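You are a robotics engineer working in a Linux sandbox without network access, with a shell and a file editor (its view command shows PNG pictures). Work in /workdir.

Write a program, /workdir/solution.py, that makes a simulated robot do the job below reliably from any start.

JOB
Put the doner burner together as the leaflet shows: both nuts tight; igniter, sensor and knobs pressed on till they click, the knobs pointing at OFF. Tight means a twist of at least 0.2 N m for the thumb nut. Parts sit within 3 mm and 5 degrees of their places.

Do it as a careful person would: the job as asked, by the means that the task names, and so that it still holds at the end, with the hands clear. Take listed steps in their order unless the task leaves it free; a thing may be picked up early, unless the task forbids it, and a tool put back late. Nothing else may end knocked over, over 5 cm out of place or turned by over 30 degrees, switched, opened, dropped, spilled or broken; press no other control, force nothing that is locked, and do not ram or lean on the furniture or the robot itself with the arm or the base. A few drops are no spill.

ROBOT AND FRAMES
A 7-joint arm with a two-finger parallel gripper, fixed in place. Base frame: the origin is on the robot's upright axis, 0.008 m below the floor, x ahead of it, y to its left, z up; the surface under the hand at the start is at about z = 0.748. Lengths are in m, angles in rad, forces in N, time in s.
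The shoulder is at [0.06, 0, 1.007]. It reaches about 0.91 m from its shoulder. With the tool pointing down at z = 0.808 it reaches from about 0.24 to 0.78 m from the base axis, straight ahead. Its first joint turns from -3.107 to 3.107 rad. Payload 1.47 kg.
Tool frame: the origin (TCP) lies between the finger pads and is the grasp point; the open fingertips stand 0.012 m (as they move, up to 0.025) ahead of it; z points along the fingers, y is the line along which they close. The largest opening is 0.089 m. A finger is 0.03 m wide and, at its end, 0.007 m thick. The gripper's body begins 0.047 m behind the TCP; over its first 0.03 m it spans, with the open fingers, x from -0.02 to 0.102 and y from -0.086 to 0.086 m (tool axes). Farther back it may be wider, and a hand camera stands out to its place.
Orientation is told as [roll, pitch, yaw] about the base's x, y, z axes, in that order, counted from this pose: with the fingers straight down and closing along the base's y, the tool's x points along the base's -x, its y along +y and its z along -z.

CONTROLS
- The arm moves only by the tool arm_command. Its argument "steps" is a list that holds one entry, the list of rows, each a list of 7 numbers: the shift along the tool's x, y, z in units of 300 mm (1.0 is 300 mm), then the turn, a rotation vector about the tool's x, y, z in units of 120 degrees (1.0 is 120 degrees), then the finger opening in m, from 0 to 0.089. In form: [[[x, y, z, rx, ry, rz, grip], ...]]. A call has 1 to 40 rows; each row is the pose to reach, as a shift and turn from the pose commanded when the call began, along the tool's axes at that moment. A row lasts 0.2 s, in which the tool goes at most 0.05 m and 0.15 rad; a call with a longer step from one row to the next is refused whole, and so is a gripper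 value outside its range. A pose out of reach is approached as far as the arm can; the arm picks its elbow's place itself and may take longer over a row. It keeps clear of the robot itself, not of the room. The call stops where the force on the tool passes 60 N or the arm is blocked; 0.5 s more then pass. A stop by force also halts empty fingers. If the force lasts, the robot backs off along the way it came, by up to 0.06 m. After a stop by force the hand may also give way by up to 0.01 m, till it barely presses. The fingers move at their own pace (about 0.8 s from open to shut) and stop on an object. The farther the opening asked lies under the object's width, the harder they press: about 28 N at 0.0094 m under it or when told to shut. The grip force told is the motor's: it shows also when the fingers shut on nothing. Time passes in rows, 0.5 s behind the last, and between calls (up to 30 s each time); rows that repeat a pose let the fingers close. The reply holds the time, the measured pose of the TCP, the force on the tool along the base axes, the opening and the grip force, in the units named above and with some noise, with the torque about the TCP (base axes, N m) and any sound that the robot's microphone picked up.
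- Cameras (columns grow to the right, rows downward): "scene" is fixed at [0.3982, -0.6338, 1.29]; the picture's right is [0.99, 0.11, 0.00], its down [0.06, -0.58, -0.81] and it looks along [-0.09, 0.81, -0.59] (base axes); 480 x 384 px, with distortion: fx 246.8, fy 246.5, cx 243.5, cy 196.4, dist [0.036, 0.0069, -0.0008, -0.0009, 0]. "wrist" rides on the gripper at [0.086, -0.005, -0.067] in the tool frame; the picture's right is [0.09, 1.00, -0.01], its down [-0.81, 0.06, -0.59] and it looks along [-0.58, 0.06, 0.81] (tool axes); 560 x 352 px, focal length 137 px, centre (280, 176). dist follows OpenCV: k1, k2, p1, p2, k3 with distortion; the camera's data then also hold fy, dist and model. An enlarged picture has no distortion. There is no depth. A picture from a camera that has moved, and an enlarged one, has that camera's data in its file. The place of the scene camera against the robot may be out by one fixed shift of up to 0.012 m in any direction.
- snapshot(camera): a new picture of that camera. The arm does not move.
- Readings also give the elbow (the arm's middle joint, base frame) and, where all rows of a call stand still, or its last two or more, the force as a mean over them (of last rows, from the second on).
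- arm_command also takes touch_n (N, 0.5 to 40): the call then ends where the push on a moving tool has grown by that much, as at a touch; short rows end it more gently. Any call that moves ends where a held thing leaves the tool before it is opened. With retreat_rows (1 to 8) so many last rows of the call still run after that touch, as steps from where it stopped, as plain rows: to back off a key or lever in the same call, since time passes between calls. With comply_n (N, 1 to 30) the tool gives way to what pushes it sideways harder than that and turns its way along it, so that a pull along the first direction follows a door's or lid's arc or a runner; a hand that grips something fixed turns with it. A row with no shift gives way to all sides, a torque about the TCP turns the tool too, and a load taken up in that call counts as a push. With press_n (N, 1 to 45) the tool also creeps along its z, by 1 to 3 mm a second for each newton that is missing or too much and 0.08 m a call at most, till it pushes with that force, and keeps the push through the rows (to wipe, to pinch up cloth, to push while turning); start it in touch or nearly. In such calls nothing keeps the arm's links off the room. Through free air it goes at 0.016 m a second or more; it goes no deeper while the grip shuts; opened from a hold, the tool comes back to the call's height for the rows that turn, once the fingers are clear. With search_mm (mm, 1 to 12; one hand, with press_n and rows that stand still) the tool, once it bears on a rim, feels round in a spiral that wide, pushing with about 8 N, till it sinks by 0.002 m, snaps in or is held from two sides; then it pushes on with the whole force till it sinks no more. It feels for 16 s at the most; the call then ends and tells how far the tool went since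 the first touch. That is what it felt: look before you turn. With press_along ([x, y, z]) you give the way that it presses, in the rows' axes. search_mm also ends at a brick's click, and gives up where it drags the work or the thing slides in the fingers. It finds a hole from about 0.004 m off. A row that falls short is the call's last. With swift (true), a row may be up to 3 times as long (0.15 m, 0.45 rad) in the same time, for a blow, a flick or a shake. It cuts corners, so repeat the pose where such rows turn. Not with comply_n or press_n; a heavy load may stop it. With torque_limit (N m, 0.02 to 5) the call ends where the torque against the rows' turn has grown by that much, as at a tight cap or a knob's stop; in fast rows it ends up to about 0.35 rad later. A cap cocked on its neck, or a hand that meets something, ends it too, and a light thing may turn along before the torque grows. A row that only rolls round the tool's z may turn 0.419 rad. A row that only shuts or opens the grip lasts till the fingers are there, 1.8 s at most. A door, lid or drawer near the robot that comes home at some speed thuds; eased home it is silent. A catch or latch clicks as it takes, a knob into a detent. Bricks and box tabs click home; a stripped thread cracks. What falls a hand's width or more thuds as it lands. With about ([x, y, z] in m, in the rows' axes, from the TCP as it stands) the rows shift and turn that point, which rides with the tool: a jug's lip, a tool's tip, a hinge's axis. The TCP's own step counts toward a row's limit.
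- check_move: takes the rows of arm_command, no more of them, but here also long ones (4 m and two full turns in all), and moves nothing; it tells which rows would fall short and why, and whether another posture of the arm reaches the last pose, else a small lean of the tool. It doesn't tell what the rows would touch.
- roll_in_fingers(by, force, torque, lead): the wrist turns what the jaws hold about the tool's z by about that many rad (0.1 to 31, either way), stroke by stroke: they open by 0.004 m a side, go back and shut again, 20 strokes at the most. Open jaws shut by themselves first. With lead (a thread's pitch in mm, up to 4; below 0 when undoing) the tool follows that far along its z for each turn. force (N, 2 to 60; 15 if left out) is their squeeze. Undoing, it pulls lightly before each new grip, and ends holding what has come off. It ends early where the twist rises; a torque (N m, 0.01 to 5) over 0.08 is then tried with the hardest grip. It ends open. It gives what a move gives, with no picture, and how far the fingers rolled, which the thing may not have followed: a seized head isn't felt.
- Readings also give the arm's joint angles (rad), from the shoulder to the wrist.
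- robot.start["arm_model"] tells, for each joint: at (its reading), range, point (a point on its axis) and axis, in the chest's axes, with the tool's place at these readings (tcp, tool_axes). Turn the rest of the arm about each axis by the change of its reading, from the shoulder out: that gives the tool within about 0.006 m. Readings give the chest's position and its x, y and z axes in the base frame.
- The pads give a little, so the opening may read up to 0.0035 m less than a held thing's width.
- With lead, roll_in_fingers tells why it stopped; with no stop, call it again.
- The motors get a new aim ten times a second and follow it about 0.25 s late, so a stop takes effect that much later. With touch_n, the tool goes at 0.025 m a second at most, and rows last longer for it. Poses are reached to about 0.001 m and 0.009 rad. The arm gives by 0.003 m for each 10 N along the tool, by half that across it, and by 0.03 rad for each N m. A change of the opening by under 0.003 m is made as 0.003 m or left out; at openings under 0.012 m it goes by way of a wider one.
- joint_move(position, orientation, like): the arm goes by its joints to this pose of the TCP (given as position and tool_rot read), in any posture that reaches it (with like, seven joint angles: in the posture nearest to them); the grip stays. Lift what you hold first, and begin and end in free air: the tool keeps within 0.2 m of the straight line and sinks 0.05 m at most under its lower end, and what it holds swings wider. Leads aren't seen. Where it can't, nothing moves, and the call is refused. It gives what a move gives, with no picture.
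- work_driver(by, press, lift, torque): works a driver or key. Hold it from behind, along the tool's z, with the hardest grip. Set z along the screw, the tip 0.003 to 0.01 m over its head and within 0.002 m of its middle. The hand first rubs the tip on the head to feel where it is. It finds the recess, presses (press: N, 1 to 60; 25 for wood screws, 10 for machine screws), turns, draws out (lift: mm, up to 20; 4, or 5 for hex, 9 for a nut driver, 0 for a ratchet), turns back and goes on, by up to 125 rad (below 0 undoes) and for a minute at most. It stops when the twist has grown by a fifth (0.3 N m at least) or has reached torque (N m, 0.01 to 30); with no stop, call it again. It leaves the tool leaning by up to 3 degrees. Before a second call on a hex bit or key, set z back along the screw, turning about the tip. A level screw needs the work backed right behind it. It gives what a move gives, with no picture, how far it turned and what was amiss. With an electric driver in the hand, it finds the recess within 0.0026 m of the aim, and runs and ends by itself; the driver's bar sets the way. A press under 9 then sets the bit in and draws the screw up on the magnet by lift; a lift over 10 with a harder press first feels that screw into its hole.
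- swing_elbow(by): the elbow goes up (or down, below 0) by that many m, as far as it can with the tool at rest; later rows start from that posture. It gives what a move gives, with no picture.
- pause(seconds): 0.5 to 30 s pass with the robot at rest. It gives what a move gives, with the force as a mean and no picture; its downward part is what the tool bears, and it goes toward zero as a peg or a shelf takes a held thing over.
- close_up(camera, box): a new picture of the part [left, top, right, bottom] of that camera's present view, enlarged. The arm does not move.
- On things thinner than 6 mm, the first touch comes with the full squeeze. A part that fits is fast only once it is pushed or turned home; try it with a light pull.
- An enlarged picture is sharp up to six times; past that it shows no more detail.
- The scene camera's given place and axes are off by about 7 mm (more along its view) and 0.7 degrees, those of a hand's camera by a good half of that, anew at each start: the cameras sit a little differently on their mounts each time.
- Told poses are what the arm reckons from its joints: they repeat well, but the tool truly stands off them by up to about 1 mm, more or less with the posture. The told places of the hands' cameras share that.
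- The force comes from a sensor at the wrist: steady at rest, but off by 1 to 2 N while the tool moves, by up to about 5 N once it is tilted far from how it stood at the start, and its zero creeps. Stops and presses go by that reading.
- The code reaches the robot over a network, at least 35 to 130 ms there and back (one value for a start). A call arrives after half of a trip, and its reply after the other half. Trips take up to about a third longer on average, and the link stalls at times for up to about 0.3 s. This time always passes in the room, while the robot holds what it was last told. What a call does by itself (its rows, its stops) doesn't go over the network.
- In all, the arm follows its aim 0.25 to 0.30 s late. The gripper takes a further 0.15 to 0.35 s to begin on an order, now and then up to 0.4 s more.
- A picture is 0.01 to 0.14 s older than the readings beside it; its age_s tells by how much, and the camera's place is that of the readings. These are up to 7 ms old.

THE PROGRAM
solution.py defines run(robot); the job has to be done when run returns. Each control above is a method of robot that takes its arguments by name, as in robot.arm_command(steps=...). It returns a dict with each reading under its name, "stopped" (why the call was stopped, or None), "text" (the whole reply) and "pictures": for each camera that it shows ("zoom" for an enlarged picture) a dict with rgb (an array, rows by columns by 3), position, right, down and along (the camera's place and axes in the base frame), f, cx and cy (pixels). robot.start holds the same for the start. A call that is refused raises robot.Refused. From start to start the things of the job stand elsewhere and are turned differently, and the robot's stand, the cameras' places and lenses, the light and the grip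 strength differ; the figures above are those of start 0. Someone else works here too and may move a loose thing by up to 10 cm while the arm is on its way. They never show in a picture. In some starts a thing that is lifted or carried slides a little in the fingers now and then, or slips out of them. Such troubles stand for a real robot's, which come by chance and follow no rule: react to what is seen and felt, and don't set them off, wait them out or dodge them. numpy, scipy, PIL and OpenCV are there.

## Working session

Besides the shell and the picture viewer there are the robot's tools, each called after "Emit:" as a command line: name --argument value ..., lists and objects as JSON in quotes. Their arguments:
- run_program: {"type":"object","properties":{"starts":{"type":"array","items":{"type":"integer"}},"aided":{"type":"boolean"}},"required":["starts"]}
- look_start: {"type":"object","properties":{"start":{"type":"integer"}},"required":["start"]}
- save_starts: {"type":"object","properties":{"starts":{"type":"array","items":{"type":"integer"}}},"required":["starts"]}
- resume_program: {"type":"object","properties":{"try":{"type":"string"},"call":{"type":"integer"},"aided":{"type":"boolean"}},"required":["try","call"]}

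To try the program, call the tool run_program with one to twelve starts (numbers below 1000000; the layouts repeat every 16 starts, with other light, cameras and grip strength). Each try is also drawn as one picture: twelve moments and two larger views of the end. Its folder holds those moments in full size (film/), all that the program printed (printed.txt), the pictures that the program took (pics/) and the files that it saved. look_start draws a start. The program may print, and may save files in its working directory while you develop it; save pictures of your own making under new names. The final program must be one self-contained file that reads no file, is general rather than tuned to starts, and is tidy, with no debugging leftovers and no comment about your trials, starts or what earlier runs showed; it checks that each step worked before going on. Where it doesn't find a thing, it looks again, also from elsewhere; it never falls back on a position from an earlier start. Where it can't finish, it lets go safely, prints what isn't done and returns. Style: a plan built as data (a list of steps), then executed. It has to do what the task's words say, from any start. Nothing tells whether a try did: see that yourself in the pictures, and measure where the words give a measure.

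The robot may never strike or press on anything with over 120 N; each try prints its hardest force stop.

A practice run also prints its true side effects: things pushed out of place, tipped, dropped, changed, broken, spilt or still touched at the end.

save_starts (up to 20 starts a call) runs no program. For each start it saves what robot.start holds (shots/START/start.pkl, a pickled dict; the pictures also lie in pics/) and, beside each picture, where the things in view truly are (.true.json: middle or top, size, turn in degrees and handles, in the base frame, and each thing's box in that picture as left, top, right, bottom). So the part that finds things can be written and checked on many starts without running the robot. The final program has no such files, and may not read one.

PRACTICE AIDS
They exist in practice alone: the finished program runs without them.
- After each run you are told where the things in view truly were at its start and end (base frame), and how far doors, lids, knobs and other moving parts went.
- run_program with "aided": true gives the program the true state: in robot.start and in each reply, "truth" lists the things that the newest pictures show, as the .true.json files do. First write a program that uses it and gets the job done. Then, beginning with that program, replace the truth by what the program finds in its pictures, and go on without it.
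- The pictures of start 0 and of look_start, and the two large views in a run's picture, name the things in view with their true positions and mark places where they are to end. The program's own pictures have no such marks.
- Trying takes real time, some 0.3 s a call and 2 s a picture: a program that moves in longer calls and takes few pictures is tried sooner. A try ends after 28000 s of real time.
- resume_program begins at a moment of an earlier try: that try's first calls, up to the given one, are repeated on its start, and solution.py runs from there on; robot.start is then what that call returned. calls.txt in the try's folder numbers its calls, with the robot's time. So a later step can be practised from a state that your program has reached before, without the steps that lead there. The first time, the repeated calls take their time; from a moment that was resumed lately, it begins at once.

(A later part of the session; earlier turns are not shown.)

View /workdir/tmp/o.png

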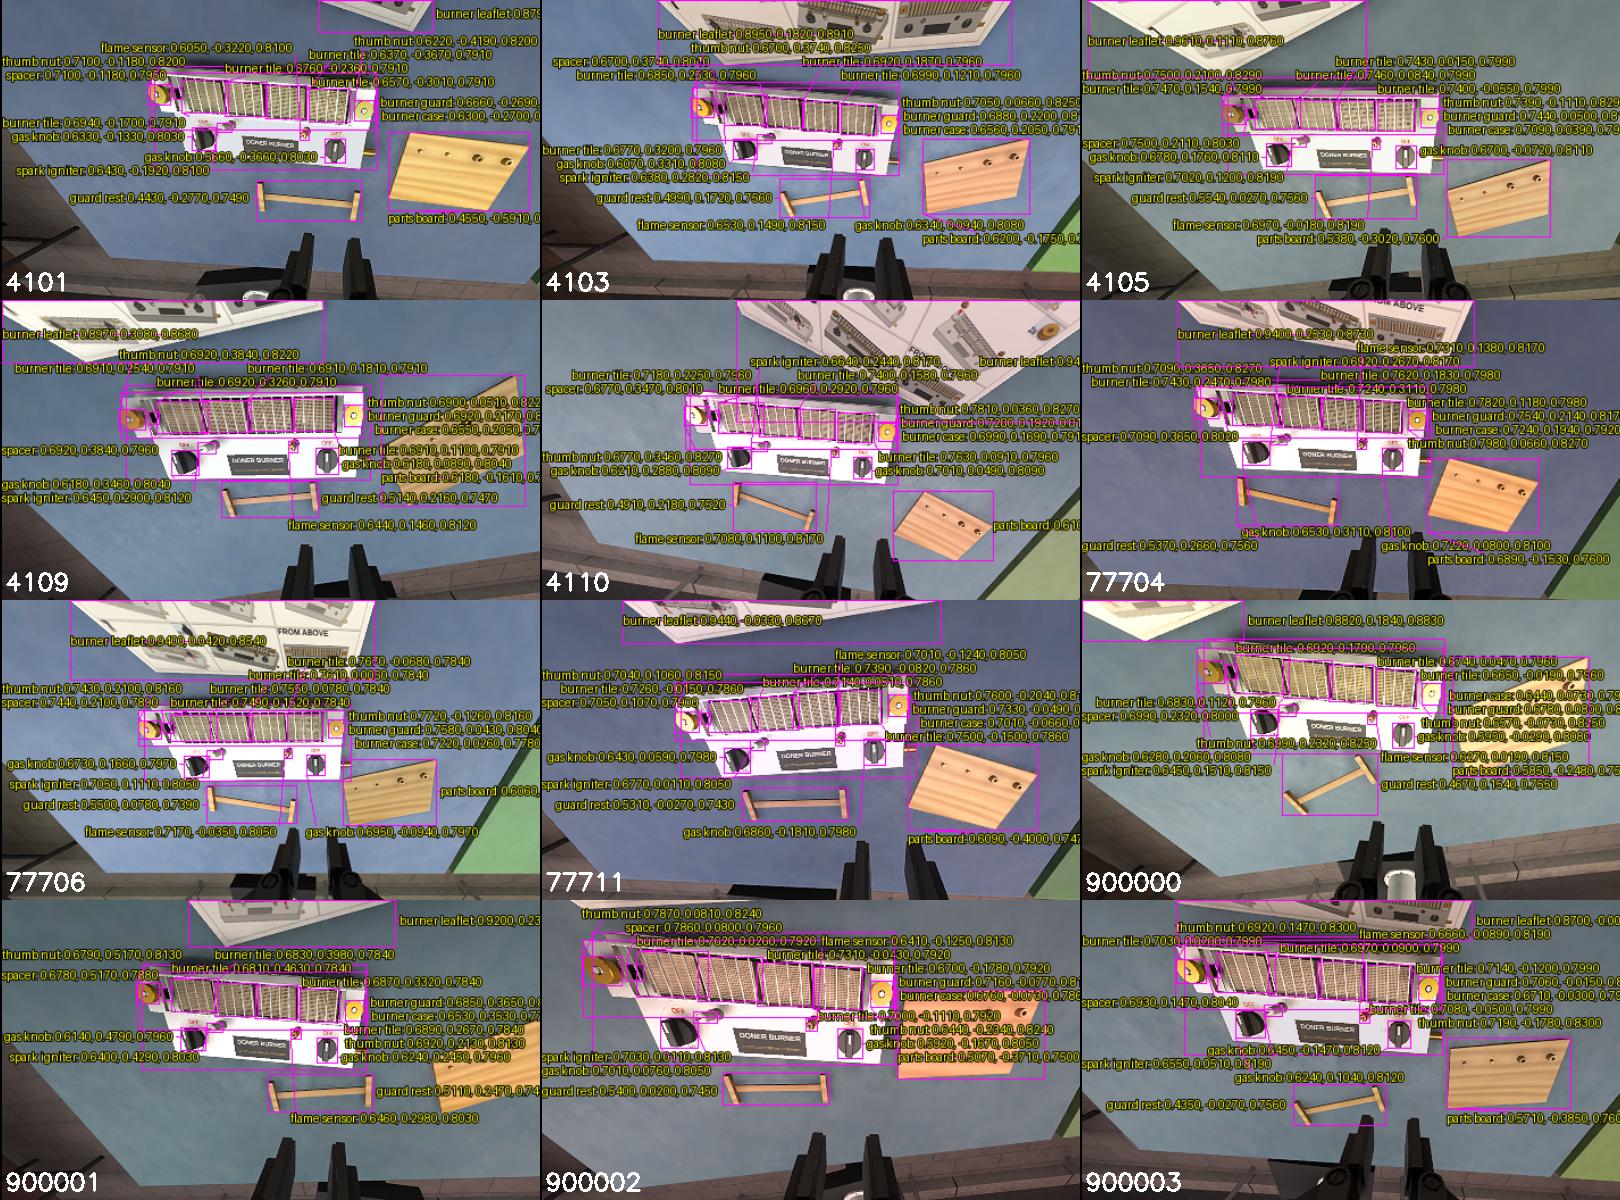

